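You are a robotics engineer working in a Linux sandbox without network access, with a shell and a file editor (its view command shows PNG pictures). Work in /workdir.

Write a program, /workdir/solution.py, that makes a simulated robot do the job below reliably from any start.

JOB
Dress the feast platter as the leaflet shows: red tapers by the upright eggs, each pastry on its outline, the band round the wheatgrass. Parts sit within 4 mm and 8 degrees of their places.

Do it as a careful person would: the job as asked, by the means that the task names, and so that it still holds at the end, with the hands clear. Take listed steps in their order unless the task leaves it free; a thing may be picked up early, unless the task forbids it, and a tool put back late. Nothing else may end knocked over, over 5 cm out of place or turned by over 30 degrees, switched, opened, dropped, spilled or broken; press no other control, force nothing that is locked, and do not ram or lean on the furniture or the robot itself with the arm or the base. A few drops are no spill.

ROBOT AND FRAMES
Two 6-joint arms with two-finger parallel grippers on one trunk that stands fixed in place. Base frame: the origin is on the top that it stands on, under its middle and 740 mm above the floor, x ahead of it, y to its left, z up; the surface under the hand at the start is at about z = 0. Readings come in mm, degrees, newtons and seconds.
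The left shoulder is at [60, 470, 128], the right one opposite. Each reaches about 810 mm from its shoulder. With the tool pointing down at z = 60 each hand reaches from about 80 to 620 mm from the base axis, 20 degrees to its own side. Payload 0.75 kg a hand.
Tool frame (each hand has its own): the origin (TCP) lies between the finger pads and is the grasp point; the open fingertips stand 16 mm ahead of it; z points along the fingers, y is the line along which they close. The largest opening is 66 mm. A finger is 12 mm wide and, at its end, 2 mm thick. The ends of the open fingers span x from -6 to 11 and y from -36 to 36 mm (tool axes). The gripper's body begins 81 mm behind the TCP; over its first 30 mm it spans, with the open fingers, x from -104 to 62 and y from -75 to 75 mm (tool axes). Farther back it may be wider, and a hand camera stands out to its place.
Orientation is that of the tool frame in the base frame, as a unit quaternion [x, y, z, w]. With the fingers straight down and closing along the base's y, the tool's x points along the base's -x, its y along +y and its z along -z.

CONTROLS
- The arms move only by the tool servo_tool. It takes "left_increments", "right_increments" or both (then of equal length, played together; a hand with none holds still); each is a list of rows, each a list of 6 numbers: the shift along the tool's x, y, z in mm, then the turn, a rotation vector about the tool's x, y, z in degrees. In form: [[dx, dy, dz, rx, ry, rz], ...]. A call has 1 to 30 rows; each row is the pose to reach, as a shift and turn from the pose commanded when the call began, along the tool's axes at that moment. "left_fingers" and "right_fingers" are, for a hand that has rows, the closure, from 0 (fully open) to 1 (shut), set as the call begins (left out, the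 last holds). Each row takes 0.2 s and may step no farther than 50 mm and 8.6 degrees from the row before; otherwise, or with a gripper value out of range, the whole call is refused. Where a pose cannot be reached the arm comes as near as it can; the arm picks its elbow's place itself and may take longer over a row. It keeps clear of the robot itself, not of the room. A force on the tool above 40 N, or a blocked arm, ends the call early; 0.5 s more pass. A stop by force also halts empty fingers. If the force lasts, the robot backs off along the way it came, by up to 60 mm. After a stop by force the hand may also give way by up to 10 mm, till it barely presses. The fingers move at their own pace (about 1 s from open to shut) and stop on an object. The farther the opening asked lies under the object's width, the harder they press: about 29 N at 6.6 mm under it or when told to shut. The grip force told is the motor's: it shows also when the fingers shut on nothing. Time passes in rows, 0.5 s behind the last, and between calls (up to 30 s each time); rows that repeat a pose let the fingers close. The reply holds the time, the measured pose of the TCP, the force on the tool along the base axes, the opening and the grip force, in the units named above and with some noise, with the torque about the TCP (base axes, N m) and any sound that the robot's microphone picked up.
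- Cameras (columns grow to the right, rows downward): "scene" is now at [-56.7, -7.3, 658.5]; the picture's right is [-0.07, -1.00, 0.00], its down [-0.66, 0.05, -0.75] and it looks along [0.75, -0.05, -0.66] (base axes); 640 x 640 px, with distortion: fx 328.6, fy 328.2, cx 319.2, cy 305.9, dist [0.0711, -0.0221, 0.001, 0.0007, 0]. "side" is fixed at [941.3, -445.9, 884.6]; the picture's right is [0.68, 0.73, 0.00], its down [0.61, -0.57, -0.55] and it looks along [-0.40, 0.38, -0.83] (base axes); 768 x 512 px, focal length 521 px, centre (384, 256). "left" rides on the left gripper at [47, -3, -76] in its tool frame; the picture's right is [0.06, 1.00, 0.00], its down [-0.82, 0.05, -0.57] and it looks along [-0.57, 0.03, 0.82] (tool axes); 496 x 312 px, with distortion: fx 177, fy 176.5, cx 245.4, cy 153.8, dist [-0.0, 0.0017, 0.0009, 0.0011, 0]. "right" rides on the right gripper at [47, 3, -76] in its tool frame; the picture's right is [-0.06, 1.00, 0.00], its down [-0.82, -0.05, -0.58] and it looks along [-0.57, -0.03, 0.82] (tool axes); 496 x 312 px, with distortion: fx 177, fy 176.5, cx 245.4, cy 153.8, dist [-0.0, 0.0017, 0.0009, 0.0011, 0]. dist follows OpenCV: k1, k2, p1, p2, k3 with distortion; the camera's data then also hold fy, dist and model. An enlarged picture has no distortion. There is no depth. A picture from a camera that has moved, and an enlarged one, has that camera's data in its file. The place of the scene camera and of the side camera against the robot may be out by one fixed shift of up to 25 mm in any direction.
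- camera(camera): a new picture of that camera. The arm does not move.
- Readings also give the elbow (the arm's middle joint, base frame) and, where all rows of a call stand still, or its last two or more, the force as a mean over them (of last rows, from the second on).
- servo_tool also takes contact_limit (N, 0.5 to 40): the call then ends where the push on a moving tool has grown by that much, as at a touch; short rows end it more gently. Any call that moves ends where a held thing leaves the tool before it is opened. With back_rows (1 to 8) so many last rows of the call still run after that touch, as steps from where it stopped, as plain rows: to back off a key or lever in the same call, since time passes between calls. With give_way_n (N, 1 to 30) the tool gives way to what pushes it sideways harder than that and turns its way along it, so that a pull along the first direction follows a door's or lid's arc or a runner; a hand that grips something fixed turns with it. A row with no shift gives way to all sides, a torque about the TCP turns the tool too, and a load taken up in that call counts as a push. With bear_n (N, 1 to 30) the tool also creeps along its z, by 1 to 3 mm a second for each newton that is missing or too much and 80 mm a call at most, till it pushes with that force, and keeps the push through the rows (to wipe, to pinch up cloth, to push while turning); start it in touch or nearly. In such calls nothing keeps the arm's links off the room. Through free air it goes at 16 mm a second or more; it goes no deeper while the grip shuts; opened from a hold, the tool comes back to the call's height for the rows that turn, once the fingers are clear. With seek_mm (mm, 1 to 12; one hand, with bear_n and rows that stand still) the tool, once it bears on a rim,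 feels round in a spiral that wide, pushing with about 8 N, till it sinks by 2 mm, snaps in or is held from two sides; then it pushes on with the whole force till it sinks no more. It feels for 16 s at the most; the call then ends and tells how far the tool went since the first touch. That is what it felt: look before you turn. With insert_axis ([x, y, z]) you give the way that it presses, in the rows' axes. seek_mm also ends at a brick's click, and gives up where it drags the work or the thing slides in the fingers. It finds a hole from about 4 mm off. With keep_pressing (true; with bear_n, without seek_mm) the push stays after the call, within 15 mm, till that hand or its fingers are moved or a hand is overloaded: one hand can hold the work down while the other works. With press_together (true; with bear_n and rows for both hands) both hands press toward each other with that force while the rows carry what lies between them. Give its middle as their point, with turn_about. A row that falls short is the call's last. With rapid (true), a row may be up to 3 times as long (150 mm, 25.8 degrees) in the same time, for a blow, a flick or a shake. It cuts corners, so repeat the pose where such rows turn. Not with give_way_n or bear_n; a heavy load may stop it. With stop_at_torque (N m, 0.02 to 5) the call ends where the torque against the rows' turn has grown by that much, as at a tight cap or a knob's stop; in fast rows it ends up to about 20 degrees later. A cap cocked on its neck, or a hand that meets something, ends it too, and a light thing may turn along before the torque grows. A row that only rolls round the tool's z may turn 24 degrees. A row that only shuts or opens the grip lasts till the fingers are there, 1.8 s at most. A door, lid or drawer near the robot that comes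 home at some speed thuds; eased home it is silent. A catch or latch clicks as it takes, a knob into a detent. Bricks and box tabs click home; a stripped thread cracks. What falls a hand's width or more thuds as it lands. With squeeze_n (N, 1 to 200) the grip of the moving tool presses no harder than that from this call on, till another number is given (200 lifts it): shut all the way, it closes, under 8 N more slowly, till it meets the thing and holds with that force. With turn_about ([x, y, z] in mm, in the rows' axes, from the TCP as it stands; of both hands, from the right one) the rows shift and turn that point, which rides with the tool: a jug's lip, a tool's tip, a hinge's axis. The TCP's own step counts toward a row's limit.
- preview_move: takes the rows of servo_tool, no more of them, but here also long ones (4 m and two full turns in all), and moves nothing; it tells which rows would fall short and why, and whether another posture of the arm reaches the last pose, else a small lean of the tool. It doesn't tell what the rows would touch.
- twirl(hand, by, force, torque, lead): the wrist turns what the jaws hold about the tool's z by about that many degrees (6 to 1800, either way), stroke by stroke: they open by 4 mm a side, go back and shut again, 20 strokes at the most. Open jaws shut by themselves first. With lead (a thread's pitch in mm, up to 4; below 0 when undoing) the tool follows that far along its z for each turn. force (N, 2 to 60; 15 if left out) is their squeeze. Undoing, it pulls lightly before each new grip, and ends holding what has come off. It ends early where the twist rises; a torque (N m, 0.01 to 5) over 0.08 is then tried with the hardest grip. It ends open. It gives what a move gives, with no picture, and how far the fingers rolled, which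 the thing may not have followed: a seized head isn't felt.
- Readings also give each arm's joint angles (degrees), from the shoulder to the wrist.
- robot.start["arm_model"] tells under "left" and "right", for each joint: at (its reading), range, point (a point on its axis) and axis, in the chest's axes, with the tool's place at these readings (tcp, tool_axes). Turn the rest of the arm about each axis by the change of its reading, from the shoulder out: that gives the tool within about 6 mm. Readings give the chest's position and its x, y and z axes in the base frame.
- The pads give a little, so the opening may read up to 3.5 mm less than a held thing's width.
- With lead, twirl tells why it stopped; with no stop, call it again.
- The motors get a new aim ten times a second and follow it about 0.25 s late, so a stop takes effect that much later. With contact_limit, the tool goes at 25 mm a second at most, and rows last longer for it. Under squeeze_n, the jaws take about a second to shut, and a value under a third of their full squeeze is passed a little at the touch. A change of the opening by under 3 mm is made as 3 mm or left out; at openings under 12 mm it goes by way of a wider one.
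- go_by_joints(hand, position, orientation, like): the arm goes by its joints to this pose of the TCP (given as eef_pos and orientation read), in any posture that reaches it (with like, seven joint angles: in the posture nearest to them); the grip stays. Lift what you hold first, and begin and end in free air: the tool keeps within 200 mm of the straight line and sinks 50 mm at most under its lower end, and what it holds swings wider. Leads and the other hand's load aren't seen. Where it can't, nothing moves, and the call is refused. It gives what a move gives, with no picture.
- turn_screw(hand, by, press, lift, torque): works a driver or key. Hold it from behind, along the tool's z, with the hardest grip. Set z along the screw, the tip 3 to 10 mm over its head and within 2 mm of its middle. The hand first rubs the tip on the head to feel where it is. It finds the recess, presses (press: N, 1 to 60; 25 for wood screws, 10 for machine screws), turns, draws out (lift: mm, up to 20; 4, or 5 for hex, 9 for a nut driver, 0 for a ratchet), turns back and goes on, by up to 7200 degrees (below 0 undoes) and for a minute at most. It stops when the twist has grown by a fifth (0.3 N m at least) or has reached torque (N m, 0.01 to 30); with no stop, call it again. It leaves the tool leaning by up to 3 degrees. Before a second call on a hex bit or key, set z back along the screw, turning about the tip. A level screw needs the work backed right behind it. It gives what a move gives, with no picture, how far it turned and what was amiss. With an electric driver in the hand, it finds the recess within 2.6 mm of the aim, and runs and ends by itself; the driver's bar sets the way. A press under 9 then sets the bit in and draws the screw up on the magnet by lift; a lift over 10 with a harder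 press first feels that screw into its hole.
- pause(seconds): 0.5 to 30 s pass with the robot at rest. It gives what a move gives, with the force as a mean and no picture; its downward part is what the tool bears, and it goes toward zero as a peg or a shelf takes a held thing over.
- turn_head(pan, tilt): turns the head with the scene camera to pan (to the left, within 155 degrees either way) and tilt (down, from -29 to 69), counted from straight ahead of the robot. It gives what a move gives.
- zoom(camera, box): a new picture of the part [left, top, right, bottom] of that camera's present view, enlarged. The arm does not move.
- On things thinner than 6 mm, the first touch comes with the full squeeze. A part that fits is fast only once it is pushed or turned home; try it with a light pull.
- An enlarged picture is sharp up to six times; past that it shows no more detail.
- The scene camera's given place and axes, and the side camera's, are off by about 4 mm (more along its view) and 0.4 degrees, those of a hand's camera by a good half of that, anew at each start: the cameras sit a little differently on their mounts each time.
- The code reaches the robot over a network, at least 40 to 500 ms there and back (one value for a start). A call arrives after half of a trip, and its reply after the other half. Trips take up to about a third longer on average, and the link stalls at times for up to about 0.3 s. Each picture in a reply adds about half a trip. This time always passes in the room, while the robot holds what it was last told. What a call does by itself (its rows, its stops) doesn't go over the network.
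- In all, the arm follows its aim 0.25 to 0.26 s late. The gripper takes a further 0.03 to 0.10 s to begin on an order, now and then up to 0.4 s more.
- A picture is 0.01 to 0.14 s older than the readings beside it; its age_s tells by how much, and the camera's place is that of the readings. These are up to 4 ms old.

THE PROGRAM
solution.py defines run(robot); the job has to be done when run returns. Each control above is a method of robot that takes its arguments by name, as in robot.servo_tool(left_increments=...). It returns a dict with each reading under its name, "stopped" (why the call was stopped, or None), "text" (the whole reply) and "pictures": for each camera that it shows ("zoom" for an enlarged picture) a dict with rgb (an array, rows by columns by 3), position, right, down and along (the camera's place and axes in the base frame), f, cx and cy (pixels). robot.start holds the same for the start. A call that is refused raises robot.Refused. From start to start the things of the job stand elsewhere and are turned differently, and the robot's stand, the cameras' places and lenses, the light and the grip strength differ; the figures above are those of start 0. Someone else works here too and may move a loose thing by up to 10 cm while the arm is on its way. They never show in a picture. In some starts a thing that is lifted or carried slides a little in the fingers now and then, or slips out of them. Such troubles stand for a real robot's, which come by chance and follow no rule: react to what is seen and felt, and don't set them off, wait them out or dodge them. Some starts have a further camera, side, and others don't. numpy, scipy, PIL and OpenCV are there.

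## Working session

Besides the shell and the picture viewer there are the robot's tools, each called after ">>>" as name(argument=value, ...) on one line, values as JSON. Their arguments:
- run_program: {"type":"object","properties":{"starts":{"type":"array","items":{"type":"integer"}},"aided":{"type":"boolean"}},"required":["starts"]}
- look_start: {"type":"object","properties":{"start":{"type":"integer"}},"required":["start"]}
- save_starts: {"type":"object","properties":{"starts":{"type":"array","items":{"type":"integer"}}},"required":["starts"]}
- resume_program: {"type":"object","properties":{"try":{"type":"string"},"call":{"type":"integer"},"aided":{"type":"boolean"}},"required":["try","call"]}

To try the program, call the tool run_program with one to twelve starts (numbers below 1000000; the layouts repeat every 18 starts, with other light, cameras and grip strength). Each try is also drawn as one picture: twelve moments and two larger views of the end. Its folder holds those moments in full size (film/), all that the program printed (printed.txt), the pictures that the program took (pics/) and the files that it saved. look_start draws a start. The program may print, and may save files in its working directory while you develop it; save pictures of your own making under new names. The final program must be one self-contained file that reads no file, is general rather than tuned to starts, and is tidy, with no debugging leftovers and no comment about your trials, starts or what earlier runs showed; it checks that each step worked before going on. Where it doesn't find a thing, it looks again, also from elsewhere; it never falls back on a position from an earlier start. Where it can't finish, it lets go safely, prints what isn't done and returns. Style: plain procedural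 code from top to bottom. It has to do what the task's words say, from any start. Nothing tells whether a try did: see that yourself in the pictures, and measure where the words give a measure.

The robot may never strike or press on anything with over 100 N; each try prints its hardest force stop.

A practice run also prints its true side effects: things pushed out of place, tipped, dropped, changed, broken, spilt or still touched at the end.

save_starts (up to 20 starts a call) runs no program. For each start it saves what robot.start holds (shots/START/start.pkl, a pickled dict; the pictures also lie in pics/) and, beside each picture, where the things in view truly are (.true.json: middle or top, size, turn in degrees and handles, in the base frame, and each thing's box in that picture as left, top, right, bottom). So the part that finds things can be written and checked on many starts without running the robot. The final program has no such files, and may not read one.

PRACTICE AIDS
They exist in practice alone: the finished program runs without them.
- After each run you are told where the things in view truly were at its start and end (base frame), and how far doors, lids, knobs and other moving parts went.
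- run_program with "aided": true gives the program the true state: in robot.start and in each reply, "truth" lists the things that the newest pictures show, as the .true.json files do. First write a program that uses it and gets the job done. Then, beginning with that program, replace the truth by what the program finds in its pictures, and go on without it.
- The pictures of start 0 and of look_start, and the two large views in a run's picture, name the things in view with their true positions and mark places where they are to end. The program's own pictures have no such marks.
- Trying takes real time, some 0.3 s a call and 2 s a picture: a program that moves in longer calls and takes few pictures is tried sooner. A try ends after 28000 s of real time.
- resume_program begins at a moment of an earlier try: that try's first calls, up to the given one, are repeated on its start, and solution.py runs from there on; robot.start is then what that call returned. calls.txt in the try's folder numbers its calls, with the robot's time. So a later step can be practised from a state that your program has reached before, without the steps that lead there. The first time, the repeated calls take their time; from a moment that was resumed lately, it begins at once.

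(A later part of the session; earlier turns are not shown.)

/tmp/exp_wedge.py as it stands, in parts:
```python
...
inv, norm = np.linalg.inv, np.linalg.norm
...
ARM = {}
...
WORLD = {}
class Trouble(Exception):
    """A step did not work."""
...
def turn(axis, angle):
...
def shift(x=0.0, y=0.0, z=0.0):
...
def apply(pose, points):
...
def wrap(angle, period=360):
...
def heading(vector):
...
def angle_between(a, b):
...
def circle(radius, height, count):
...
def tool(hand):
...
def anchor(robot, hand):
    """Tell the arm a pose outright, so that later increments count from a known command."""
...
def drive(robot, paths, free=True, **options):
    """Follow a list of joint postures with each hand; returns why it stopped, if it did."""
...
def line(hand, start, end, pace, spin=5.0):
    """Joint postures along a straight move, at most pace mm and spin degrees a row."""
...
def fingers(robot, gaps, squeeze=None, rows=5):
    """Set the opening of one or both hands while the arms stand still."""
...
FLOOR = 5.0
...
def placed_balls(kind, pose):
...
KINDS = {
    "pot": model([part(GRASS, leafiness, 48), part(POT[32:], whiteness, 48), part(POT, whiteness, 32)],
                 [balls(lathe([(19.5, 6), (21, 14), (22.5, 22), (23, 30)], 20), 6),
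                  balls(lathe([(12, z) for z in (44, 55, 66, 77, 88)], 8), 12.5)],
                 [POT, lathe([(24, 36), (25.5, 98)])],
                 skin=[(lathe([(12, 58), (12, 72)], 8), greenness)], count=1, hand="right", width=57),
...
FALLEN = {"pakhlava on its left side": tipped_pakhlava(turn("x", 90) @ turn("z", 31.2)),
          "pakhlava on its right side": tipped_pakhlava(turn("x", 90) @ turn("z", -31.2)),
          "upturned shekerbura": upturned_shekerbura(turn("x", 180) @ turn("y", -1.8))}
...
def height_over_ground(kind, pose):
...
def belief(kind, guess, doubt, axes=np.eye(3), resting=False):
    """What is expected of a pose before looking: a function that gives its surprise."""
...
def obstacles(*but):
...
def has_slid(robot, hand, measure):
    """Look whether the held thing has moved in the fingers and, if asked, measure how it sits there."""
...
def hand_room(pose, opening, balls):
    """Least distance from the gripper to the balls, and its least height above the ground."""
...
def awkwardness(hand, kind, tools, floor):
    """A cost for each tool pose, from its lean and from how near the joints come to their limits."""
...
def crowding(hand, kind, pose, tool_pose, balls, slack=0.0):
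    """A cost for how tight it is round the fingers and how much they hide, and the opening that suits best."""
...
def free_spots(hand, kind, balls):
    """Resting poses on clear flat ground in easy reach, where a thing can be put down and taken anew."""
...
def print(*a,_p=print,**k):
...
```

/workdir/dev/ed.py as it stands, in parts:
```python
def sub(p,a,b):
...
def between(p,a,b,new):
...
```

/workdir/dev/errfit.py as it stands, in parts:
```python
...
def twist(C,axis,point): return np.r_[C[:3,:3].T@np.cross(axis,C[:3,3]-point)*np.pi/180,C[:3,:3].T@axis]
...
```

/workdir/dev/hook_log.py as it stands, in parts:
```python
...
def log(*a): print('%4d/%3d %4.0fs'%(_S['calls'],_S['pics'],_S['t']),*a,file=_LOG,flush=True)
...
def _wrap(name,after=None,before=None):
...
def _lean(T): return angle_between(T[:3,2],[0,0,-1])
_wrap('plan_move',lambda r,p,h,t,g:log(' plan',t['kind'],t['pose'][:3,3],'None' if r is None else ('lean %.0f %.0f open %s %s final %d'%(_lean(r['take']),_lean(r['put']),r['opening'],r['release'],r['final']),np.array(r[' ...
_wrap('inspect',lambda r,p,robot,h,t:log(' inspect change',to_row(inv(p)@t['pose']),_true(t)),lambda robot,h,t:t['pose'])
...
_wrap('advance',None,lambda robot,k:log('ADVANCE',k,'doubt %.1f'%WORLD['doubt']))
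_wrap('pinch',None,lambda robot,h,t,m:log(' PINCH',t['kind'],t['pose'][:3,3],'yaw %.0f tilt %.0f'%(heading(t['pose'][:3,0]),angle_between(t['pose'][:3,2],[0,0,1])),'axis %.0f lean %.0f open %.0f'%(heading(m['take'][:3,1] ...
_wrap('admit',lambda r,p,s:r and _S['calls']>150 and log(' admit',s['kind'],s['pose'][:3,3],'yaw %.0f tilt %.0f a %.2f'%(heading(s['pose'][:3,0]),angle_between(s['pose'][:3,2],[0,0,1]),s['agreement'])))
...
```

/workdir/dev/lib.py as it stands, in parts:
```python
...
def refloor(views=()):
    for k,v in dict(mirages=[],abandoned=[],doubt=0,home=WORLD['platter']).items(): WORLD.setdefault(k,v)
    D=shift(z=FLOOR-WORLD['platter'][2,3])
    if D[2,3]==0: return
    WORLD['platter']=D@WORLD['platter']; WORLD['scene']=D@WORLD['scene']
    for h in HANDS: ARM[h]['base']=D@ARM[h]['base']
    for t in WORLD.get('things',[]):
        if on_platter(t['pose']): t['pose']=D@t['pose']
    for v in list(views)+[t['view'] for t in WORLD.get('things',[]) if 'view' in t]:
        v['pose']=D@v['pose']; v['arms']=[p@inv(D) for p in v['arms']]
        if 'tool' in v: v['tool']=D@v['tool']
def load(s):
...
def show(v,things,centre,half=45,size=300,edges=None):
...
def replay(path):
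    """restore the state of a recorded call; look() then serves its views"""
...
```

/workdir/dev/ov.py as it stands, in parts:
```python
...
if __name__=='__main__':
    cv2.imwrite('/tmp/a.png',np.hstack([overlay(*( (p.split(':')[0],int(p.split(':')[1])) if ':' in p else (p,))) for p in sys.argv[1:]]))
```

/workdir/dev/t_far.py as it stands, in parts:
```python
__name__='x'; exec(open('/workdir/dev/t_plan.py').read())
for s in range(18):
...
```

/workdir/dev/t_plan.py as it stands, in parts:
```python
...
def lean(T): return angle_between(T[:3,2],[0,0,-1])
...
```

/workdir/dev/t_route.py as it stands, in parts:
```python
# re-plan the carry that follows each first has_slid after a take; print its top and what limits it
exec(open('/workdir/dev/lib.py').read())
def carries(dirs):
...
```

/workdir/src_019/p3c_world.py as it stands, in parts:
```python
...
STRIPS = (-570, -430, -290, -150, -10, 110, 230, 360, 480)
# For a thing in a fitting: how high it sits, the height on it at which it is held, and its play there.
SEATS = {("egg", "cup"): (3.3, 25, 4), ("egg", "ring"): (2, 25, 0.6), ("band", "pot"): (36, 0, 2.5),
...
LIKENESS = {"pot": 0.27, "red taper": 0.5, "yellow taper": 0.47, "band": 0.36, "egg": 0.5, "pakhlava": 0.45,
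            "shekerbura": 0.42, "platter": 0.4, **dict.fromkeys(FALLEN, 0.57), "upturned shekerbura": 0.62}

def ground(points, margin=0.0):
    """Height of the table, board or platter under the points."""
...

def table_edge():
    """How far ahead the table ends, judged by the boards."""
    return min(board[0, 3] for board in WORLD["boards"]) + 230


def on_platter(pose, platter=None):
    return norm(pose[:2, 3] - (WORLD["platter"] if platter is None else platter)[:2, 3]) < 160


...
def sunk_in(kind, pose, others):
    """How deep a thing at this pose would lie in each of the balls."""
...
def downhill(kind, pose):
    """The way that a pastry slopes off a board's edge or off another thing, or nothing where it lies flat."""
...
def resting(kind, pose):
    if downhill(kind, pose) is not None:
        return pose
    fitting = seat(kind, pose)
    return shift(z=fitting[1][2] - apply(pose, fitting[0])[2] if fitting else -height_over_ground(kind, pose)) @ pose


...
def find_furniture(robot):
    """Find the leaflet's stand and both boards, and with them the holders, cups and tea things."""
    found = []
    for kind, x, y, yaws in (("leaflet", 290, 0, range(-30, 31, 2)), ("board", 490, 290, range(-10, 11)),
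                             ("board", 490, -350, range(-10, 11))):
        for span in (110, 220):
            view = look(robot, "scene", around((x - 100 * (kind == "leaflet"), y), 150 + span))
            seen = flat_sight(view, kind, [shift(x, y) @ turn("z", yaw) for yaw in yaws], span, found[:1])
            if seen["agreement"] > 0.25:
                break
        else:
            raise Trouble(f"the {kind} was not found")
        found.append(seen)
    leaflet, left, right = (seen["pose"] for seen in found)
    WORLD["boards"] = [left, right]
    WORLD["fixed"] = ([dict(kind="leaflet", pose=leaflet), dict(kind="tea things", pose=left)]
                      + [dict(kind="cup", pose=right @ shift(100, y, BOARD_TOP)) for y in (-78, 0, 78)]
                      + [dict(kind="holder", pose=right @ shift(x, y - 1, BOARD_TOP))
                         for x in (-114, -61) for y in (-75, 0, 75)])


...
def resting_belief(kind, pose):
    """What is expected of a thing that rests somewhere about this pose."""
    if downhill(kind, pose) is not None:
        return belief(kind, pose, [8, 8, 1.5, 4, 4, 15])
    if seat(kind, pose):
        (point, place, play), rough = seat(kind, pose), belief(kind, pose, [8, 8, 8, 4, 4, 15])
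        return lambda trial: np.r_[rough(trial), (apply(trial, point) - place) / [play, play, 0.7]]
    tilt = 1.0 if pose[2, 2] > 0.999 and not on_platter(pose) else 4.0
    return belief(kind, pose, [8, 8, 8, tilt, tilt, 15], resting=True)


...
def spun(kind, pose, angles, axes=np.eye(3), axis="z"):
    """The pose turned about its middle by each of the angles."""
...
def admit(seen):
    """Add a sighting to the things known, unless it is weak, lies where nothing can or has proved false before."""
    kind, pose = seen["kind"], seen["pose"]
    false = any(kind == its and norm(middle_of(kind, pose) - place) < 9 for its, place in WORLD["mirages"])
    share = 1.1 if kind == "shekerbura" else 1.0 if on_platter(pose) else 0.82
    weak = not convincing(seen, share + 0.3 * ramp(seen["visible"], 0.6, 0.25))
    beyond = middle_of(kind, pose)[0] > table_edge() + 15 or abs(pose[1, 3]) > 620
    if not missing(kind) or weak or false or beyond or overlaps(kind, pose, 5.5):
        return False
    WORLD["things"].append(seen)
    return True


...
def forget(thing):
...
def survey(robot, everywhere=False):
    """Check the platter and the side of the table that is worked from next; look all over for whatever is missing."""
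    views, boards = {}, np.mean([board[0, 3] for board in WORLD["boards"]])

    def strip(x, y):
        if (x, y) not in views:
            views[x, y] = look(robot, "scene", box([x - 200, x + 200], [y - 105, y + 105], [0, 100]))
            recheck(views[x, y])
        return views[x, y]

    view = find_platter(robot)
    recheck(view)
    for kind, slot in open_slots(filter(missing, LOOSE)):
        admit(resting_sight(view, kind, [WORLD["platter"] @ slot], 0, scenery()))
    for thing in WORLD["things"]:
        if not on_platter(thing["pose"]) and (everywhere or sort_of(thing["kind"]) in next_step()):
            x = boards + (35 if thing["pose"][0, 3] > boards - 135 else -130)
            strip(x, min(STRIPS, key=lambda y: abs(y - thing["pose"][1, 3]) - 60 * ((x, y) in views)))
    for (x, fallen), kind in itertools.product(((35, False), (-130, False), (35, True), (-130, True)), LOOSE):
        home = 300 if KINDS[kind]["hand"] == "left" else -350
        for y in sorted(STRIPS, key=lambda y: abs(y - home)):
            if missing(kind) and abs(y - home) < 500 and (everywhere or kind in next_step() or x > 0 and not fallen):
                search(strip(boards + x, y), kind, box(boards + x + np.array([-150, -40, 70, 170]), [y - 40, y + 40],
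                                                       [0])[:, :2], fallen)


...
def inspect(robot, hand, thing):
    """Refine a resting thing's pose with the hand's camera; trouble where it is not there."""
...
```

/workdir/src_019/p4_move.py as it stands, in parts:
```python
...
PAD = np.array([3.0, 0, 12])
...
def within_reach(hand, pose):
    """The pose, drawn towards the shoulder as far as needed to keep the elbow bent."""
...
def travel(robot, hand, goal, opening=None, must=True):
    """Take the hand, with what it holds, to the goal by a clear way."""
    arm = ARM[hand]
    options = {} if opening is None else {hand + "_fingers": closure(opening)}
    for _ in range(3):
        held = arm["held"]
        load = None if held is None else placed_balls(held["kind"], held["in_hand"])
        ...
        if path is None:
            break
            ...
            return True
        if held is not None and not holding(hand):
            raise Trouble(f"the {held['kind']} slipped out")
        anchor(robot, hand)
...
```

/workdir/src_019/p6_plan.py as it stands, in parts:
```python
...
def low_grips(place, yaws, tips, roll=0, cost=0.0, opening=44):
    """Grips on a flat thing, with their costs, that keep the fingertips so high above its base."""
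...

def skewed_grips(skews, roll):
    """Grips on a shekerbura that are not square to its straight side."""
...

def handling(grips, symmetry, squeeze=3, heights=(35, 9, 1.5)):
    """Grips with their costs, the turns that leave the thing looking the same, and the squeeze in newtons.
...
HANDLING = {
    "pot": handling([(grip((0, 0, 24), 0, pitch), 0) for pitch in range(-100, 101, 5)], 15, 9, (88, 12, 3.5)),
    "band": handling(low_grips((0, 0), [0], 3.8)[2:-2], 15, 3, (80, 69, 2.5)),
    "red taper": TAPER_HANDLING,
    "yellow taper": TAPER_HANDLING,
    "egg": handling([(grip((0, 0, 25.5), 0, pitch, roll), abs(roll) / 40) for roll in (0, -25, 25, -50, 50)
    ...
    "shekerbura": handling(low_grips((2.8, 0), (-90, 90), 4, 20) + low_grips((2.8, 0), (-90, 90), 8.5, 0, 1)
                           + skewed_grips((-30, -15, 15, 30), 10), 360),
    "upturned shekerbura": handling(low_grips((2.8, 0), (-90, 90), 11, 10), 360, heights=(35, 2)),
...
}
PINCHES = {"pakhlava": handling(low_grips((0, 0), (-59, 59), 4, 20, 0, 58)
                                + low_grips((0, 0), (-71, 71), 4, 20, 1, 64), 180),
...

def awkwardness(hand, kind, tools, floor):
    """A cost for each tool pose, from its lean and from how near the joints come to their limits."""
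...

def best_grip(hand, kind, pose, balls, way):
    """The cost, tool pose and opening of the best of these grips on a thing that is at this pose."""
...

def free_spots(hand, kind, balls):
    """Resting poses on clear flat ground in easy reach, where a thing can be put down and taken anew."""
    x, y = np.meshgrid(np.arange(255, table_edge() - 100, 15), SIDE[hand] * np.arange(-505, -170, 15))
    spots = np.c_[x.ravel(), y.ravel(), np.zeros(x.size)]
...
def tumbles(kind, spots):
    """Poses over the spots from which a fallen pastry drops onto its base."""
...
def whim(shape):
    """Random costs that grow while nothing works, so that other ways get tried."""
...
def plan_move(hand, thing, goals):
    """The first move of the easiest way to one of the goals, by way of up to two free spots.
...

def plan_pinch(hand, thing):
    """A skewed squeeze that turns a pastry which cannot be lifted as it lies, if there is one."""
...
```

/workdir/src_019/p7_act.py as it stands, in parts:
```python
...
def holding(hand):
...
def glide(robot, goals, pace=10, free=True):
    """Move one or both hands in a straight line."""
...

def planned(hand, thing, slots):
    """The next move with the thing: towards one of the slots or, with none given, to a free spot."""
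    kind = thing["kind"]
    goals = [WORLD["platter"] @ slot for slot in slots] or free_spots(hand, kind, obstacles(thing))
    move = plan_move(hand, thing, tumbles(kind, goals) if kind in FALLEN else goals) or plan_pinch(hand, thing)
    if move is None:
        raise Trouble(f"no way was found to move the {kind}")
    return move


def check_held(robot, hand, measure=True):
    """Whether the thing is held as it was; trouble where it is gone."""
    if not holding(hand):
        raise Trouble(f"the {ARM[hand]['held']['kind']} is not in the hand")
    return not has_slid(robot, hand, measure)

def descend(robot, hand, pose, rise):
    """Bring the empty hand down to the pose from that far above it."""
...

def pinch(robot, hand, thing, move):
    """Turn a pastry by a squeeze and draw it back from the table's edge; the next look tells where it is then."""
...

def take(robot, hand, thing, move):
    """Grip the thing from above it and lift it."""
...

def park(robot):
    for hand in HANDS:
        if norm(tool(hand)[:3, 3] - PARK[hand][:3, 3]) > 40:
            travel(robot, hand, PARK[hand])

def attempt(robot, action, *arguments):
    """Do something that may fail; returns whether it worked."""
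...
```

```bash
cd /workdir && cat src/p2_see.py
```

```text
# ---------------------------------------------------------------- pictures

def given_pose(picture):
    axes = np.array([picture["right"], picture["down"], picture["along"]], float).T
    return frame(picture["position"], Rotation.from_matrix(axes).as_matrix())


def camera_pose(camera):
    return WORLD["scene"] if camera == "scene" else tool(camera) @ ARM[camera]["mount"]


def project(view, points):
    local = apply(inv(view["pose"]), points)
    return local[..., :2] / np.maximum(local[..., 2:], 1) * view["f"] + view["centre"]


def rays(view, pixels):
    local = (np.asarray(pixels, float) - view["centre"]) / view["f"]
    return unit(np.concatenate([local, np.ones(local.shape[:-1] + (1,))], -1) @ view["pose"][:3, :3].T)


def at_height(view, pixels, height):
    """The points at that height which the pixels show."""
    ray, eye = rays(view, pixels), view["pose"][:3, 3]
    return eye + ray * (height - eye[2]) / np.minimum(ray[..., 2:], -1e-3)


def sample(image, pixels):
    """Interpolated values at the pixels, not-a-number outside the picture."""
    flat = pixels.reshape(-1, 2).astype(np.float32) - 0.5
    grid = np.pad(flat, ((0, 1000 - len(flat) % 1000), (0, 0))).reshape(-1, 1000, 2)
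    values = cv2.remap(image, grid[..., 0], grid[..., 1], cv2.INTER_LINEAR, borderValue=(np.nan,) * 4)
    return values.reshape((-1,) + image.shape[2:])[:len(flat)].reshape(pixels.shape[:-1] + image.shape[2:])


def look(robot, camera, points=None):
    """An enlarged picture that takes in the given points, or the whole view."""
    lens = LENS[camera]
    size = np.array(lens["rgb"].shape[1::-1], float)
    middle, part = size / 2, 1.0
    if points is not None:
        local = apply(inv(camera_pose(camera)), points)
        flat = np.clip(local[:, :2] / np.maximum(local[:, 2:], 10), -1.6, 1.6)
        k1, k2 = np.asarray(lens.get("dist", (0, 0)))[:2]
        square = np.sum(flat ** 2, 1, keepdims=True)
        pixels = np.clip(flat * (1 + k1 * square + k2 * square ** 2) * lens["f"] + [lens["cx"], lens["cy"]], 0, size)
        part = np.clip(np.max(np.ptp(pixels, axis=0) / size), 1 / 6, 1)
        middle = np.clip((pixels.min(0) + pixels.max(0)) / 2, part * size / 2, size - part * size / 2)
    box = np.r_[middle - part * size / 2, middle + part * size / 2].round().astype(int).tolist()
    return as_view(camera, robot.zoom(camera=camera, box=box)["pictures"]["zoom"])


def as_view(camera, picture):
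    view = dict(camera=camera, image=picture["rgb"].astype(np.float32) * LENS[camera]["gain"], f=picture["f"],
                centre=np.array([picture["cx"], picture["cy"]]), pose=WORLD["scene"], arms=arm_bodies(camera))
    if camera != "scene":
        view["q"] = link_angles(camera, given_pose(picture) @ inv(ARM[camera]["given_mount"]))
        view["tool"] = tool_at(camera, view["q"])
        view["pose"] = view["tool"] @ ARM[camera]["mount"]
    return view


def around(centre, radius, low=0.0, high=0.0):
    """Points that span an upright cylinder, to aim a picture at."""
    return np.vstack([circle(radius, low, 12), circle(radius, high, 12)]) + [centre[0], centre[1], 0]


def top_view(view, centre, half, height, scale):
    """The picture laid flat at a height: columns run along x, rows along y."""
    ticks = np.arange(-half, half + scale / 2, scale)
    x, y = np.meshgrid(centre[0] + ticks, centre[1] + ticks)
    return sample(view["image"], project(view, np.stack([x, y, np.full(x.shape, height)], -1)))


def edge_points(corners, spacing):
    """Points along a closed anticlockwise outline, and its outward normals there."""
    points, normals = [], []
    for a, b in zip(corners, np.roll(corners, -1, 0)):
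        count = max(1, int(norm(b - a) / spacing))
        points += [a + (b - a) * (k + 0.5) / count for k in range(count)]
        normals += [unit(np.r_[b[1] - a[1], a[0] - b[0], np.zeros(len(a) - 2)])] * count
    return np.array(points), np.array(normals)


def peak_offset(score, offsets):
    """Where each row of scores peaks, between the samples, and how high."""
    k = np.argmax(score[:, 1:-1], 1) + 1
    before, top, after = (score[np.arange(len(k)), k + n] for n in (-1, 0, 1))
    nudge = np.clip(0.5 * (before - after) / np.minimum(before - 2 * top + after, -1e-6), -1, 1)
    return offsets[k] + nudge * (offsets[1] - offsets[0]), top, k


# ---------------------------------------------------------------- the platter

FLOOR = 5.0
DIAMOND_MARK = np.array([[86.2, 0, 0], [122, -21.8, 0], [157.8, 0, 0], [122, 21.8, 0]])
MOON_MARK = np.array([[105.6 + 39 * np.cos(a), 37.3 * np.sin(a), 0] for a in np.radians(np.arange(-90, 91, 7.5))])
MARKS = ([apply(turn("z", a), DIAMOND_MARK) for a in range(30, 360, 60)]
         + [apply(turn("z", a), MOON_MARK) for a in range(0, 360, 120)])
MARK_POINTS, MARK_NORMALS = (np.vstack(part) for part in zip(*[edge_points(mark, 2.5) for mark in MARKS]))


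def warmth(colours):
    """Nought on white and grey, high on copper."""
    return (colours[..., 0] - colours[..., 2]) / (colours[..., 0] + colours[..., 2] + 10)


def mark_edges(view, platter, reach):
    """Find the white outlines' edges near where they are expected."""
    points, normals = apply(platter, MARK_POINTS), MARK_NORMALS @ platter[:3, :3].T
    pixels = project(view, points)
    along = unit(project(view, points + np.cross([0, 0, 0.5], normals)) - pixels)
    across = along[:, ::-1] * [1, -1]
    across *= np.sign(np.sum(across * (project(view, points + 0.5 * normals) - pixels), 1))[:, None]
    offsets = np.arange(-reach - 3, reach + 3.01, 0.5)
    colours = np.nan_to_num(sample(view["image"], pixels[:, None] + across[:, None] * offsets[:, None]))
    warm, lit = warmth(colours), colours[..., 0] > 45
    step = warm[:, 12:] - warm[:, :-12]
    fitting = (warm[:, :-12] < 0.2) & (step > 0.09) & lit[:, :-12] & lit[:, 12:]
    drop = colours[:, 5:-7, 2] - colours[:, 7:-5, 2]
    found, strength, k = peak_offset(drop * cv2.dilate(np.uint8(fitting), np.ones((1, 3))), offsets[6:-6])
    good = (strength > 12) & fitting[np.arange(len(k)), k]
    glare = colours[np.arange(len(k)), k + 12, 2] / (colours[np.arange(len(k)), k, 2] + 1)
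    return good, pixels + across * found[:, None], across, np.clip(glare, 0, 1.2)


def fit_marks(view, platter, spread, reaches):
    """Adjust the platter's pose to one picture; returns it, its information and the edges that agree."""
    start, bias = platter, np.zeros(3)
    prior = np.diag(1 / np.r_[spread, 0.3, 0.3, 1.0] ** 2)
    for reach in reaches:
        good, found, across, glare = mark_edges(view, platter, reach)
        if good.sum() < 12:
            return start, prior[:6, :6], 0
        for _ in range(3):
            def misfit(change):
                wider, blur, shine = bias + change[6:]
                pixels = project(view, apply(platter @ from_row(change[:6]), MARK_POINTS + wider * MARK_NORMALS))
                return (np.sum((pixels - found) * across, 1) + blur + shine * glare)[good]
            error, slope = jacobian(misfit, 9)
            weight = 1 / (0.3 * (1 + (4 * error / reach) ** 2)) ** 2
            information = slope.T @ (slope * weight[:, None]) + prior
            gone = np.r_[to_row(inv(start) @ platter), bias]
            change = -np.linalg.solve(information, slope.T @ (weight * error) + prior @ gone)
            platter, bias = platter @ from_row(change[:6]), bias + change[6:]
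    return platter, inv(inv(information)[:6, :6]), int(np.sum(np.abs(error) < 0.8))


def search_platter(view, centre, half, yaws):
    """The platter's rough pose, by matching its pattern over a wide area."""
    image = np.nan_to_num(top_view(view, centre, half + 180, FLOOR, 3))
    lit, warm = np.float32(image[..., 0] > 45), np.clip(warmth(image), 0.03, 0.55)
    weight = cv2.GaussianBlur(lit, (0, 0), 9) + 1e-3
    flat = lit * (cv2.GaussianBlur(warm * lit, (0, 0), 9) / weight - warm)
    flat /= np.sqrt(cv2.GaussianBlur(flat ** 2, (0, 0), 9) / weight) + 0.05
    best = (-np.inf, None)
    for yaw in yaws:
        pattern = np.zeros((121, 121), np.float32)
        cv2.circle(pattern, (60, 60), 59, 0.4, -1)
        cv2.circle(pattern, (60, 60), 55, -0.4, -1)
        for mark in MARKS:
            cv2.fillPoly(pattern, [np.int32((apply(turn("z", yaw), mark)[:, :2] / 3 + 60) * 16)], 1.0, shift=4)
        _, score, _, at = cv2.minMaxLoc(cv2.matchTemplate(flat, pattern, cv2.TM_CCORR))
        if score > best[0]:
            best = (score, shift(*(np.asarray(centre[:2]) - half + 3 * np.array(at)), FLOOR) @ turn("z", yaw))
    return best[1]


def balance(camera, view, platter):
    """Set the camera's colour gains so that the outlines come out an even white."""
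    colours = sample(view["image"], project(view, apply(platter, MARK_POINTS - 5 * MARK_NORMALS)))
    colours = colours[(warmth(colours) < 0.25) & (colours[:, 0] > 60)]
    LENS[camera]["gain"] = LENS[camera]["gain"] * np.float32(200 / np.median(colours, 0))


def level_world(robot):
    """Find the platter and correct the scene camera's pose so that the platter lies level on the table."""
    centre = np.array([510.0, 0])
    for half in (180, 300):
        view = look(robot, "scene", around(centre, half + 150))
        platter = search_platter(view, centre, half, range(-60, 60, 3))
        view = look(robot, "scene", around(platter[:3, 3], 185))
        platter, _, count = fit_marks(view, platter, [10, 10, 20, 1, 1, 3], (16, 10, 6, 3))
        if count > 150:
            break
    else:
        raise Trouble("the platter was not found")
    balance("scene", view, platter)
    view = look(robot, "scene", around(platter[:3, 3], 170))
    platter = fit_marks(view, platter, [10, 10, 20, 1, 1, 3], (4, 2, 2))[0]
    level = shift(*platter[:2, 3], FLOOR) @ turn("z", heading(platter[:3, 0]))
    WORLD.update(scene=level @ inv(platter) @ WORLD["scene"], platter=level)
```

```bash
cd /workdir && grep -n -B14 -A10 "no way was found" runs/019_start9/log.txt | cut -c1-180 | head -70; ls runs/019_start9/ | grep -E "rec0(6|7|8)" | tr '\n' ' '
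```

```text
421- 686/261 1175s   settle [0.4 0.1 1. ] n 0 F [ 1.4 -2.4  4. ]
422- 687/262 1175s   held   l0.49/1.0 l0.52/1.0 l0.52/1.0 gap 33.1 moved [ 0.  0. -0.] [ 0.  0. -0.]  err [ 0.7 -1.5 -4.2] tilt 0/2
423- 687/262 1175s   lower 1.5 True [0.4 0.1 1. ] 0.2 deg
424- 688/262 1177s   fingers {'left': (47.2, 47.1, 0.0)}
425- 692/264 1185s survey missing {} | pot 0.6/0 red 0.6/0 red 0.6/1 yel 0.7/0 yel 0.9/0 yel 1.0/0 ban 1.0/0 egg 0.6/3 egg 0.2/1 egg 0.3/0 pak 0.9/2 pak 1.5/2 pak 1.5/3 pak 2.0/2 r
426- 692/264 1185s ADVANCE ('pakhlava',) doubt 0.0
427- 692/264 1185s  plan pakhlava [646.1 192.5   6.4] ('lean 42 51 open 53.2 53.2 final 0', [[2.9, 2.4, 0.2, 0.6], [1.2, 1.2, 0.0, 0.0]])
428- 694/265 1192s  inspect change [ 1.2 -2.9  0.8 -2.4 -2.   0.2]  err [-1.  -0.2 -3.4] tilt 24/27
429- 694/265 1192s  plan pakhlava [643.5 191.6   8.2] ('lean 48 55 open 64.2 53.2 final 0', [[3.3, 2.5, 0.2, 0.6], [0.3, 0.3, 0.0, 0.0]])
430- 696/265 1196s   settle [0.7 0.  1.7] n 0 F [ 3.4 -0.6  2.1]
431- 697/265 1198s   settle [ 0.5 -0.1  0.4] n 0 F [-2.3  0.6  2.5]
432- 698/265 1202s   fingers {'left': (0.0, 34.0, 3.0)}
433- 701/267 1204s   held   l0.46/1.0 s0.31/0.6 l0.51/0.9 l0.53/0.9 s0.44/0.6 gap 34.0 moved [-0.6  0.3  0.7] [-0.5  0.6  1.4]  err [-1.8 -1.5 -3.5] tilt 23/23
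434- 701/267 1204s  plan pakhlava [646.9 191.5  47.1] None
435: 701/267 1204s PRINT Trouble: no way was found to move the pakhlava
436- 702/267 1206s   fingers {'left': (0.0, 34.0, 2.3)}
437- 702/267 1206s  plan pakhlava [646.9 191.5  47.1] None
438: 702/267 1206s PRINT Trouble: no way was found to move the pakhlava
439- 704/267 1210s   fingers {'left': (44.0, 44.1, 0.0)}
440- 710/270 1217s  admit pakhlava [649.  192.5   6.2] yaw 84 tilt 18 a 0.50
441- 710/270 1217s survey missing {} | pot 0.6/0 red 0.6/0 red 0.6/1 yel 0.7/0 yel 0.9/0 yel 1.0/0 ban 1.0/0 egg 0.6/3 egg 0.2/1 egg 0.3/0 pak 0.9/2 pak 1.5/2 pak 1.5/3 pak 2.0/2 r
442- 710/270 1217s ADVANCE ('pakhlava',) doubt 1.0
443- 710/270 1217s  plan pakhlava [649.  192.5   6.2] ('lean 43 50 open 64.2 53.2 final 0', [[2.9, 2.1, 0.2, 0.6], [0.3, 0.3, 0.0, 0.0]])
444- 712/271 1226s  inspect change [-0.5  0.9  0.2  1.4  1.6  0.4]  err [-1.2 -0.8 -3.6] tilt 20/22
445- 712/271 1226s  plan pakhlava [648.1 192.1   6.7] ('lean 44 50 open 64.2 53.2 final 0', [[2.5, 2.1, 0.2, 0.6], [0.3, 0.3, 0.0, 0.0]])
446- 714/271 1229s   settle [-1.  -0.1 -1.8] n 0 F [ 7.  -1.7  1.6]
447- 720/271 1236s   settle [-0.5  0.  -1.2] n 5 F [-9.6  2.5 -1.8]
448- 721/271 1240s   fingers {'left': (0.0, 34.6, 4.8)}
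rec0600_find_platter.pkl rec0601_has_slid.pkl rec0604_has_slid.pkl rec0606_has_slid.pkl rec0610_find_platter.pkl rec0610_survey.pkl rec0613_inspect.pkl rec0619_has_slid.pkl rec0622_find_platter.pkl rec0623_has_slid.pkl rec0626_has_slid.pkl rec0628_has_slid.pkl rec0633_find_platter.pkl rec0633_survey.pkl rec0637_find_platter.pkl rec0643_find_platter.pkl rec0647_find_platter.pkl rec0654_find_platter.pkl rec0657_find_platter.pkl rec0665_find_platter.pkl rec0668_find_platter.pkl rec0668_survey.pkl rec0671_inspect.pkl rec0677_has_slid.pkl rec0680_find_platter.pkl rec0681_has_slid.pkl rec0684_has_slid.pkl rec0686_has_slid.pkl rec0690_find_platter.pkl rec0690_survey.pkl rec0693_inspect.pkl rec0699_has_slid.pkl rec0707_find_platter.pkl rec0707_survey.pkl rec0711_inspect.pkl rec0722_has_slid.pkl rec0725_find_platter.pkl rec0726_has_slid.pkl rec0731_has_slid.pkl rec0734_has_slid.pkl rec0738_find_platter.pkl rec0738_survey.pkl rec0742_inspect.pkl rec0750_has_slid.pkl rec0753_find_platter.pkl rec0754_has_slid.pkl rec0758_has_slid.pkl rec0761_has_slid.pkl rec0766_find_platter.pkl rec0766_survey.pkl rec0770_inspect.pkl rec0777_has_slid.pkl rec0780_find_platter.pkl rec0781_has_slid.pkl rec0785_has_slid.pkl rec0787_has_slid.pkl rec0791_find_platter.pkl rec0791_survey.pkl rec0795_find_platter.pkl rec0803_find_platter.pkl rec0806_find_platter.pkl rec0815_find_platter.pkl rec0818_find_platter.pkl rec0818_survey.pkl rec0821_inspect.pkl rec0828_has_slid.pkl rec0832_find_platter.pkl rec0833_has_slid.pkl rec0842_has_slid.pkl rec0845_has_slid.pkl rec0850_find_platter.pkl rec0850_survey.pkl rec0853_inspect.pkl rec0860_has_slid.pkl rec0863_find_platter.pkl rec0864_has_slid.pkl rec0868_has_slid.pkl rec0870_has_slid.pkl rec0874_find_platter.pkl rec0874_survey.pkl rec0877_inspect.pkl rec0883_has_slid.pkl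 rec0888_find_platter.pkl rec0894_find_platter.pkl rec0894_survey.pkl rec0897_inspect.pkl 
```

```bash
cd /workdir && cat > /tmp/a.py <<'EOF'
exec(open('/workdir/dev/lib.py').read())
r=replay('runs/019_start9/rec0699_has_slid.pkl'); has_slid(None,'left',True)
t=ARM['left']['held']; G=inv(t['in_hand']); kind=t['kind']; balls=obstacles(t)
print(G.round(2), 'lean',angle_between(G[:3,2],[0,0,-1]))
S=free_spots('left',kind,balls)
for dz in (0,3,6,9):
    T=np.array([shift(z=dz)@s@G for s in S]); c=awkwardness('left',kind,T,10.)
    print(dz,np.sort(c)[:4],[crowding('left',kind,shift(z=dz)@S[k],T[k],balls,1.5) for k in np.argsort(c)[:3]])
print(hand_room(S[0]@G,42,balls), hand_room(S[0]@G,42,placed_balls(kind,S[0])))
EOF
python3 /tmp/a.py
```

```text
[[-0.5 -0.5  0.7 -7.7]
 [-0.3  0.8  0.5 -5.1]
 [-0.8  0.1 -0.6 14.9]
 [ 0.   0.   0.   1. ]] lean 55.478192332297525
0 [2.5 2.5 2.5 2.5] [(np.float64(inf), 66.0), (np.float64(inf), 66.0), (np.float64(inf), 66.0)]
3 [2.5 2.5 2.5 2.5] [(np.float64(2.8634904143181075), np.float64(47.2)), (np.float64(2.8634904143181075), np.float64(47.2)), (np.float64(2.554594676195034), np.float64(47.2))]
6 [2.5 2.5 2.5 2.5] [(np.float64(0.8), np.float64(47.2)), (np.float64(0.8), np.float64(47.2)), (np.float64(0.49110426187692635), np.float64(47.2))]
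9 [2.5 2.5 2.5 2.5] [(np.float64(0.8), np.float64(47.2)), (np.float64(0.8), np.float64(47.2)), (np.float64(0.5172919545116378), np.float64(47.2))]
(np.float64(7.116186688938299), np.float64(-2.8712907045403178)) (np.float64(2.8454835193696963), np.float64(-2.8712907045403178))
```

```bash
cd /workdir && cat > /tmp/e.py <<'EOF'
exec(open('/workdir/dev/ed.py').read())
between('src/p6_plan.py','def skewed_grips','def handling','''def skewed_grips(skews, tips, roll):
    """Grips on a shekerbura that are not square to its straight side."""
    return [one for skew in skews
            for one in low_grips((2.8 - skew ** 2 / 310, skew * abs(skew) / 515), (skew - 90, skew + 90), tips, roll,
                                 2 + (skew / 22) ** 2, 44 + abs(skew) / 4)]


def lifting(grips):
    """Those skewed grips that do not press the shekerbura down and out of the fingers."""
    return [(pose, cost) for pose, cost in grips if pose[0, 2] > -0.14]


''')
sub('src/p6_plan.py','+ skewed_grips((-30, -15, 15, 30), 10), 360),','+ lifting(skewed_grips((-30, -15, 15, 30), 4, 10)), 360),')
between('src/p6_plan.py','PINCHES = {','def awkwardness','''TWISTS = {"pakhlava": handling(low_grips((0, 0), (-59, -45, -31, 31, 45, 59), 4, 20, 0, 54)
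                               + low_grips((0, 0), (-59, -45, -31, 31, 45, 59), 11, 5, 1, 54), 180),
          "shekerbura": handling(skewed_grips((-60, -45, -30, 30, 45, 60), 4, 15)
                                 + skewed_grips((-60, -45, -30, 30, 45, 60), 11, 5), 360)}


''')
between('src/p6_plan.py','def best_grip','def free_spots','''def best_grip(hand, kind, poses, balls, way):
    """The cost, pose and opening of the best of these grips on a thing that goes through these poses."""
    holds = way["spins"] @ way["grips"][:, None]
    cost = np.max([awkwardness(hand, kind, pose @ holds, ground(pose[:3, 3], -20)) for pose in poses], 0)
    cost, holds, best = (cost + way["costs"][:, None]).ravel(), holds.reshape(-1, 4, 4), (np.inf, None, None)
    for k in np.argsort(cost)[:80]:
        if cost[k] + 0.3 < best[0]:
            penalties, openings = zip(*[crowding(hand, kind, pose, pose @ holds[k], balls) for pose in poses])
            best = min(best, (cost[k] + max(penalties), holds[k], openings[0]), key=lambda one: one[0])
    return best


def ease(hand, kind, pose, balls):
    return best_grip(hand, kind, [pose], balls, HANDLING[kind])[0]


''')
between('src/p6_plan.py','def plan_pinch','# -------------','''def plan_twist(hand, thing):
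    """A way to turn a pastry on the table that cannot be lifted as it lies, if there is one."""
    kind, pose, balls = thing["kind"], thing["pose"], obstacles(thing)
    if kind not in TWISTS:
        return None
    way, best = dict(TWISTS[kind], costs=TWISTS[kind]["costs"] + whim(len(TWISTS[kind]["costs"]))), (np.inf, None)
    for angle, ahead in itertools.product((-50, 50, -30, 30), (-15, 0, 8)):
        poses = [shift(ahead * share) @ spun(kind, pose, [angle * share])[0] for share in (0, 0.5, 1)]
        rises = np.maximum([height_over_ground(kind, pose) - height_over_ground(kind, one) for one in poses], 0)
        poses = [shift(z=rise) @ one for rise, one in zip(rises, poses)]
        bumps = [sunk_in(kind, one, balls).max() for one in poses]
        if max(bumps) > max(bumps[0], 0) + 1 or poses[-1][0, 3] > max(pose[0, 3], table_edge() - 30):
            continue
        cost, hold, opening = best_grip(hand, kind, poses, balls, way)
        after = shift(*poses[-1][:2, 3], float(ground(poses[-1][:3, 3]))) @ turn("z", heading(poses[-1][:3, 0]))
        cost += rises.max() / 2 + min(ease(hand, kind, after, balls), 12) - abs(angle) / 50
        if cost < best[0]:
            best = (cost, dict(take=pose @ hold, path=[one @ hold for one in poses], opening=opening))
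    return best[1]


''')
between('src/p7_act.py','def planned','def check_held','''def planned(hand, thing, slots):
    """The next move with the thing: towards one of the slots or, with none given, to a free spot."""
    kind, spots = thing["kind"], free_spots(hand, thing["kind"], obstacles(thing))
    goals = [WORLD["platter"] @ slot for slot in slots] or spots
    move = plan_move(hand, thing, tumbles(kind, goals) if kind in FALLEN else goals)
    if move is None and ARM[hand]["held"] is thing:
        move = plan_move(hand, thing, [shift(z=5) @ spot for spot in spots])
    elif move is None:
        move = plan_twist(hand, thing)
    if move is None:
        raise Trouble(f"no way was found to move the {kind}")
    return move


''')
between('src/p7_act.py','def pinch','def take','''def twist(robot, hand, thing, move):
    """Turn a pastry without lifting it; the next look tells how it lies then."""
    descend(robot, hand, move["take"], 35)
    forget(thing)
    fingers(robot, {hand: 0}, 3, rows=8)
    steps = zip(move["path"], move["path"][1:])
    drive(robot, {hand: [q for start, end in steps for q in line(hand, start, end, 4, 4)]}, free=False)
    fingers(robot, {hand: move["opening"]}, rows=7)
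    glide(robot, {hand: within_reach(hand, shift(z=35) @ tool(hand))}, free=False)
    anchor(robot, hand)


''')
sub('src/p7_act.py','        pinch(robot, hand, thing, move)','        twist(robot, hand, thing, move)')
sub('src/p3c_world.py','''    if downhill(kind, pose) is not None:
        return pose
    fitting''','''    if downhill(kind, pose) is not None:
        level = min(ground(pose[:3, 3] + circle(38, 0, 36)), key=lambda height: abs(height - pose[2, 3]))
        return shift(*pose[:2, 3], level) @ turn("z", heading(pose[:3, 0])) if pose[2, 2] > FLAT else pose
    fitting''')
sub('src/p3c_world.py','''        return belief(kind, pose, [8, 8, 1.5, 4, 4, 15])''','''        return belief(kind, pose, [8, 8, 0.4, 1.5, 1.5, 15] if pose[2, 2] > FLAT else [8, 8, 1.5, 4, 4, 15])''')
sub('src/p3c_world.py','# For a thing in a fitting','FLAT = np.cos(np.radians(5))\n# For a thing in a fitting')
sub('src/p4_move.py','''        if held is not None and not holding(hand):
            raise''','''        if held is not None and ("held thing" in stopped or not holding(hand)):
            raise''')
sub('dev/hook_log.py',"_wrap('pinch',None,lambda robot,h,t,m:log(' PINCH',","_wrap('twist',None,lambda robot,h,t,m:log(' TWIST %.0f'%wrap(heading(m['path'][-1][:3,1])-heading(m['take'][:3,1])),(m['path'][-1]@inv(m['take'])@t['pose']-t['pose'])[:3,3],'G',(inv(t['pose'])@m['take'])[:3,1],apply(inv(t['pose'])@m['take'],PAD),")
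EOF
python3 /tmp/e.py && cat > /tmp/a.py <<'EOF'
__name__='x'; exec(open('/workdir/dev/t_plan.py').read())
import glob
for f in sorted(glob.glob('runs/019_start10/rec0*_inspect.pkl'))[-14:]:
    r=replay(f); t=r['args'][1]
    if t['kind']!='shekerbura' or t['pose'][0,3]<670: continue
    try: inspect(None,'left',t)
    except Trouble as e: print(e); continue
    P=t['pose']; t0=time.time(); e=ease('left',t['kind'],P,obstacles(t)); m=plan_twist('left',t)
    print(f[-20:-12],P[:3,3],'yaw %.0f tilt %.0f ease %.1f'%(heading(P[:3,0]),angle_between(P[:3,2],[0,0,1]),e),end=' ')
    if m: print('twist %.0f'%wrap(heading(m['path'][-1][:3,1])-heading(m['take'][:3,1])),(m['path'][-1]@inv(m['take'])@P-P)[:3,3],'axis',(inv(P)@m['take'])[:3,1],'pad',apply(inv(P)@m['take'],PAD),'lean %.0f'%lean(m['take']),m['opening'],end='')
    print(' %.1fs'%(time.time()-t0))
EOF
python3 /tmp/a.py
```

```text
/rec0825 [698.  208.5   6.3] yaw 162 tilt 23 ease inf twist 50 [ 0.2 -1.1  0.2] axis [-0.5 -0.9  0.1] pad [-8.8  7.  20.8] lean 41 66 1.2s
/rec0847 [695.6 226.   -0.2] yaw 164 tilt 0 ease inf twist -50 [ 6.3 -2.   0. ] axis [ 0.7 -0.7 -0.1] pad [-3.7 -3.9 20.5] lean 46 66 3.2s
/rec0860 [694.4 226.    0. ] yaw 164 tilt 0 ease inf twist -50 [-16.7  -2.   -0. ] axis [ 0.7 -0.7 -0.1] pad [-3.7 -3.9 20.3] lean 41 66 2.9s
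/rec0875 [691.2 226.5   2.2] yaw 168 tilt 6 ease inf twist 50 [-16.    1.6  -0. ] axis [-0.9 -0.5  0.1] pad [-0.1  1.7 20.4] lean 44 66 1.2s
/rec0902 [695.2 222.4  -0.1] yaw 156 tilt 1 ease inf twist -50 [-17.   -1.7   0. ] axis [-0.7  0.7  0.1] pad [-3.7 -3.9 20.1] lean 36 66 2.6s
/rec0919 [694.6 217.3   0.2] yaw 150 tilt 0 ease inf twist -50 [-17.1  -1.5   0. ] axis [-0.7  0.7  0.1] pad [-3.7 -3.9 20.1] lean 35 66 2.6s
/rec0933 [695.1 214.4   0.1] yaw 139 tilt 1 ease inf twist -50 [-17.2  -1.    0.1] axis [ 0.9 -0.5 -0.1] pad [-0.1 -1.7 20.2] lean 40 66 1.2s
/rec0951 [697.1 216.3   0.2] yaw 126 tilt 0 ease 6.9 twist -30 [ 6.5 -0.5 -0. ] axis [ 0.9 -0.5  0. ] pad [-0.1 -1.7 17.9] lean 40 66 1.1s
/rec0967 [699.3 218.6  -0.2] yaw 118 tilt 0 ease 5.2 twist -30 [ 6.4 -0.4  0. ] axis [ 0.9 -0.5 -0. ] pad [-0.1 -1.7 18.1] lean 45 66 0.9s
```

```bash
cd /workdir && cat > /tmp/a.py <<'EOF'
__name__='x'; exec(open('/workdir/dev/t_plan.py').read())
ims=[]
for n in ('0825','0860','0902'):
    r=replay('runs/019_start10/rec%s_inspect.pkl'%n); t=r['args'][1]; inspect(None,'left',t); P=t['pose']; m=plan_twist('left',t)
    B=WORLD['boards'][0]; print(B[:3,3],heading(B[:3,0]),table_edge())
    for T in m['path']:
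        Q=T@inv(m['take'])@P; print(apply(inv(B),apply(Q,KINDS['shekerbura']['body'])).min(0),height_over_ground('shekerbura',Q))
    v=r['views'][0]; im=show(v,[t,dict(t,pose=Q),dict(kind='board',pose=B)],P[:3,3],70,400); ims.append(im)
cv2.imwrite('/tmp/a.png',np.hstack(ims))
EOF
python3 /tmp/a.py
```

```text
[531.9 274.3   0. ] 3.04179875363972 737.6075363481376
[ 142.2 -113.4    0.2] 0.20651213135129254
[ 143.2 -108.8    0.2] 0.20651213135129254
[ 141.3 -103.2    0.4] 0.20651213135129254
[531.9 274.3   0. ] 3.04179875363972 737.6075363481376
[137.9 -94.5  -0.1] -10.087230851939141
[126.9 -93.   -0.1] -10.087230851939141
[113.4 -84.4  -0.1] -10.087230851939141
[531.9 274.3   0. ] 3.04179875363972 737.6075363481376
[137.8 -98.2  -0.3] -10.273746347613905
[125.8 -94.2  -0.3] -10.273746347613903
[111.8 -83.5  -0.3] -10.273746347613905
```

View /tmp/a.png

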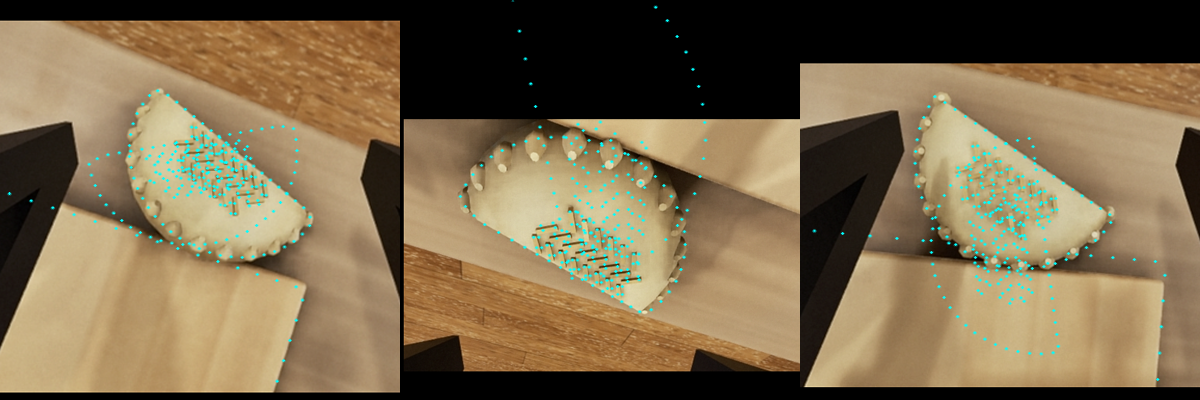

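```bash
cd /workdir && cat > /tmp/e.py <<'EOF'
exec(open('/workdir/dev/ed.py').read())
between('src/p6_plan.py','def plan_twist','# -------------','''def jammed(kind, pose, balls):
    """How many mm a thing at this pose reaches into the side of a board or into another thing."""
    points = apply(pose, KINDS[kind]["body"])
    in_board = sum(np.any(points[:, 2] < ground(points, -inward) - 3) for inward in range(20))
    return max(in_board, sunk_in(kind, pose, balls).max())


def plan_twist(hand, thing):
    """A way to turn a pastry on the table that cannot be lifted as it lies, if there is one."""
    kind, pose, balls = thing["kind"], thing["pose"], obstacles(thing)
    if kind not in TWISTS:
        return None
    way, best = dict(TWISTS[kind], costs=TWISTS[kind]["costs"] + whim(len(TWISTS[kind]["costs"]))), (np.inf, None)
    for angle, ahead in itertools.product((-50, 50, -30, 30), (-15, 0, 8)):
        poses = [shift(ahead * share) @ spun(kind, pose, [angle * share])[0] for share in (0, 0.5, 1)]
        jam = max(jammed(kind, one, balls) for one in poses) - jammed(kind, pose, balls)
        if jam > 10 or (ahead > 0 and poses[-1][0, 3] > WORLD["edge"] - 30):
            continue
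        cost, hold, opening = best_grip(hand, kind, poses, balls, way)
        after = shift(*poses[-1][:2, 3], float(ground(poses[-1][:3, 3]))) @ turn("z", heading(poses[-1][:3, 0]))
        cost += jam / 2 + min(ease(hand, kind, after, balls), 12) - abs(angle) / 50
        if cost < best[0]:
            best = (cost, dict(take=pose @ hold, path=[one @ hold for one in poses], opening=opening))
    return best[1]


''')
between('src/p3c_world.py','def table_edge','def on_platter','')
sub('src/p3c_world.py','> table_edge() + 15','> WORLD["edge"] + 15')
sub('src/p6_plan.py','table_edge() - 100','WORLD["edge"] - 100')
sub('src/p3c_world.py','''    """Find the leaflet's stand and both boards, and with them the holders, cups and tea things."""''','''    """Find the leaflet's stand and both boards, and with them the holders, cups, tea things and the table's edge."""''')
sub('src/p3c_world.py','''    WORLD["boards"] = [left, right]
    WORLD["fixed"] = ([dict(kind="leaflet", pose=leaflet), dict(kind="tea things", pose=left)]
''','''    WORLD["boards"] = [left, right]
    WORLD.setdefault("edge", min(left[0, 3], right[0, 3]) + 230)
    WORLD["fixed"] = ([dict(kind="leaflet", pose=leaflet), WORLD.setdefault("tea", dict(kind="tea things", pose=left))]
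''')
sub('src/p3c_world.py','views, boards = {}, np.mean([board[0, 3] for board in WORLD["boards"]])','views, boards = {}, WORLD["edge"] - 222')
sub('src/p7_act.py','''    park(robot)
    survey(robot, WORLD["doubt"] >= 1)''','''    park(robot)
    if WORLD["doubt"] > 0.5:
        attempt(robot, find_furniture)
    survey(robot, WORLD["doubt"] >= 1)''')
sub('src/p7_act.py','''    forget(thing)
    fingers(robot, {hand: 0}, 3, rows=8)''','''    forget(thing)
    WORLD["doubt"] += 0.3
    fingers(robot, {hand: 0}, 3, rows=8)''')
sub('dev/lib.py',"    D=shift(z=FLOOR-WORLD['platter'][2,3])","    if WORLD.get('boards'): WORLD.setdefault('edge',min(b[0,3] for b in WORLD['boards'])+230)\n    D=shift(z=FLOOR-WORLD['platter'][2,3])")
open('/workdir/dev/lib.py','a').write("def table_edge(): return WORLD['edge']\n")
EOF
python3 /tmp/e.py; grep -n "table_edge" src/*.py; python3 - <<'EOF'
import pickle,numpy as np
W=pickle.load(open('/workdir/dev/worlds18.pkl','rb'))
for s in range(18): print(s,[np.round(b[:2,3]).tolist() for b in W[s]['boards']], round(np.mean([b[0,3] for b in W[s]['boards']])-min(b[0,3] for b in W[s]['boards'])),end=' | ')
EOF
```

```text
0 [[482.0, 275.0], [495.0, -365.0]] 6 | 1 [[496.0, 271.0], [509.0, -362.0]] 6 | 2 [[503.0, 267.0], [506.0, -371.0]] 1 | 3 [[499.0, 274.0], [532.0, -361.0]] 17 | 4 [[489.0, 283.0], [488.0, -355.0]] 1 | 5 [[505.0, 289.0], [502.0, -349.0]] 2 | 6 [[504.0, 289.0], [507.0, -348.0]] 1 | 7 [[440.0, 324.0], [440.0, -314.0]] 0 | 8 [[473.0, 289.0], [485.0, -357.0]] 6 | 9 [[495.0, 292.0], [495.0, -346.0]] 0 | 10 [[531.0, 274.0], [507.0, -362.0]] 12 | 11 [[509.0, 329.0], [509.0, -308.0]] 0 | 12 [[486.0, 287.0], [501.0, -354.0]] 7 | 13 [[485.0, 270.0], [498.0, -366.0]] 6 | 14 [[508.0, 289.0], [508.0, -349.0]] 0 | 15 [[494.0, 272.0], [495.0, -366.0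]] 1 | 16 [[495.0, 275.0], [499.0, -363.0]] 2 | 17 [[513.0, 278.0], [512.0, -359.0]] 0 | 
```

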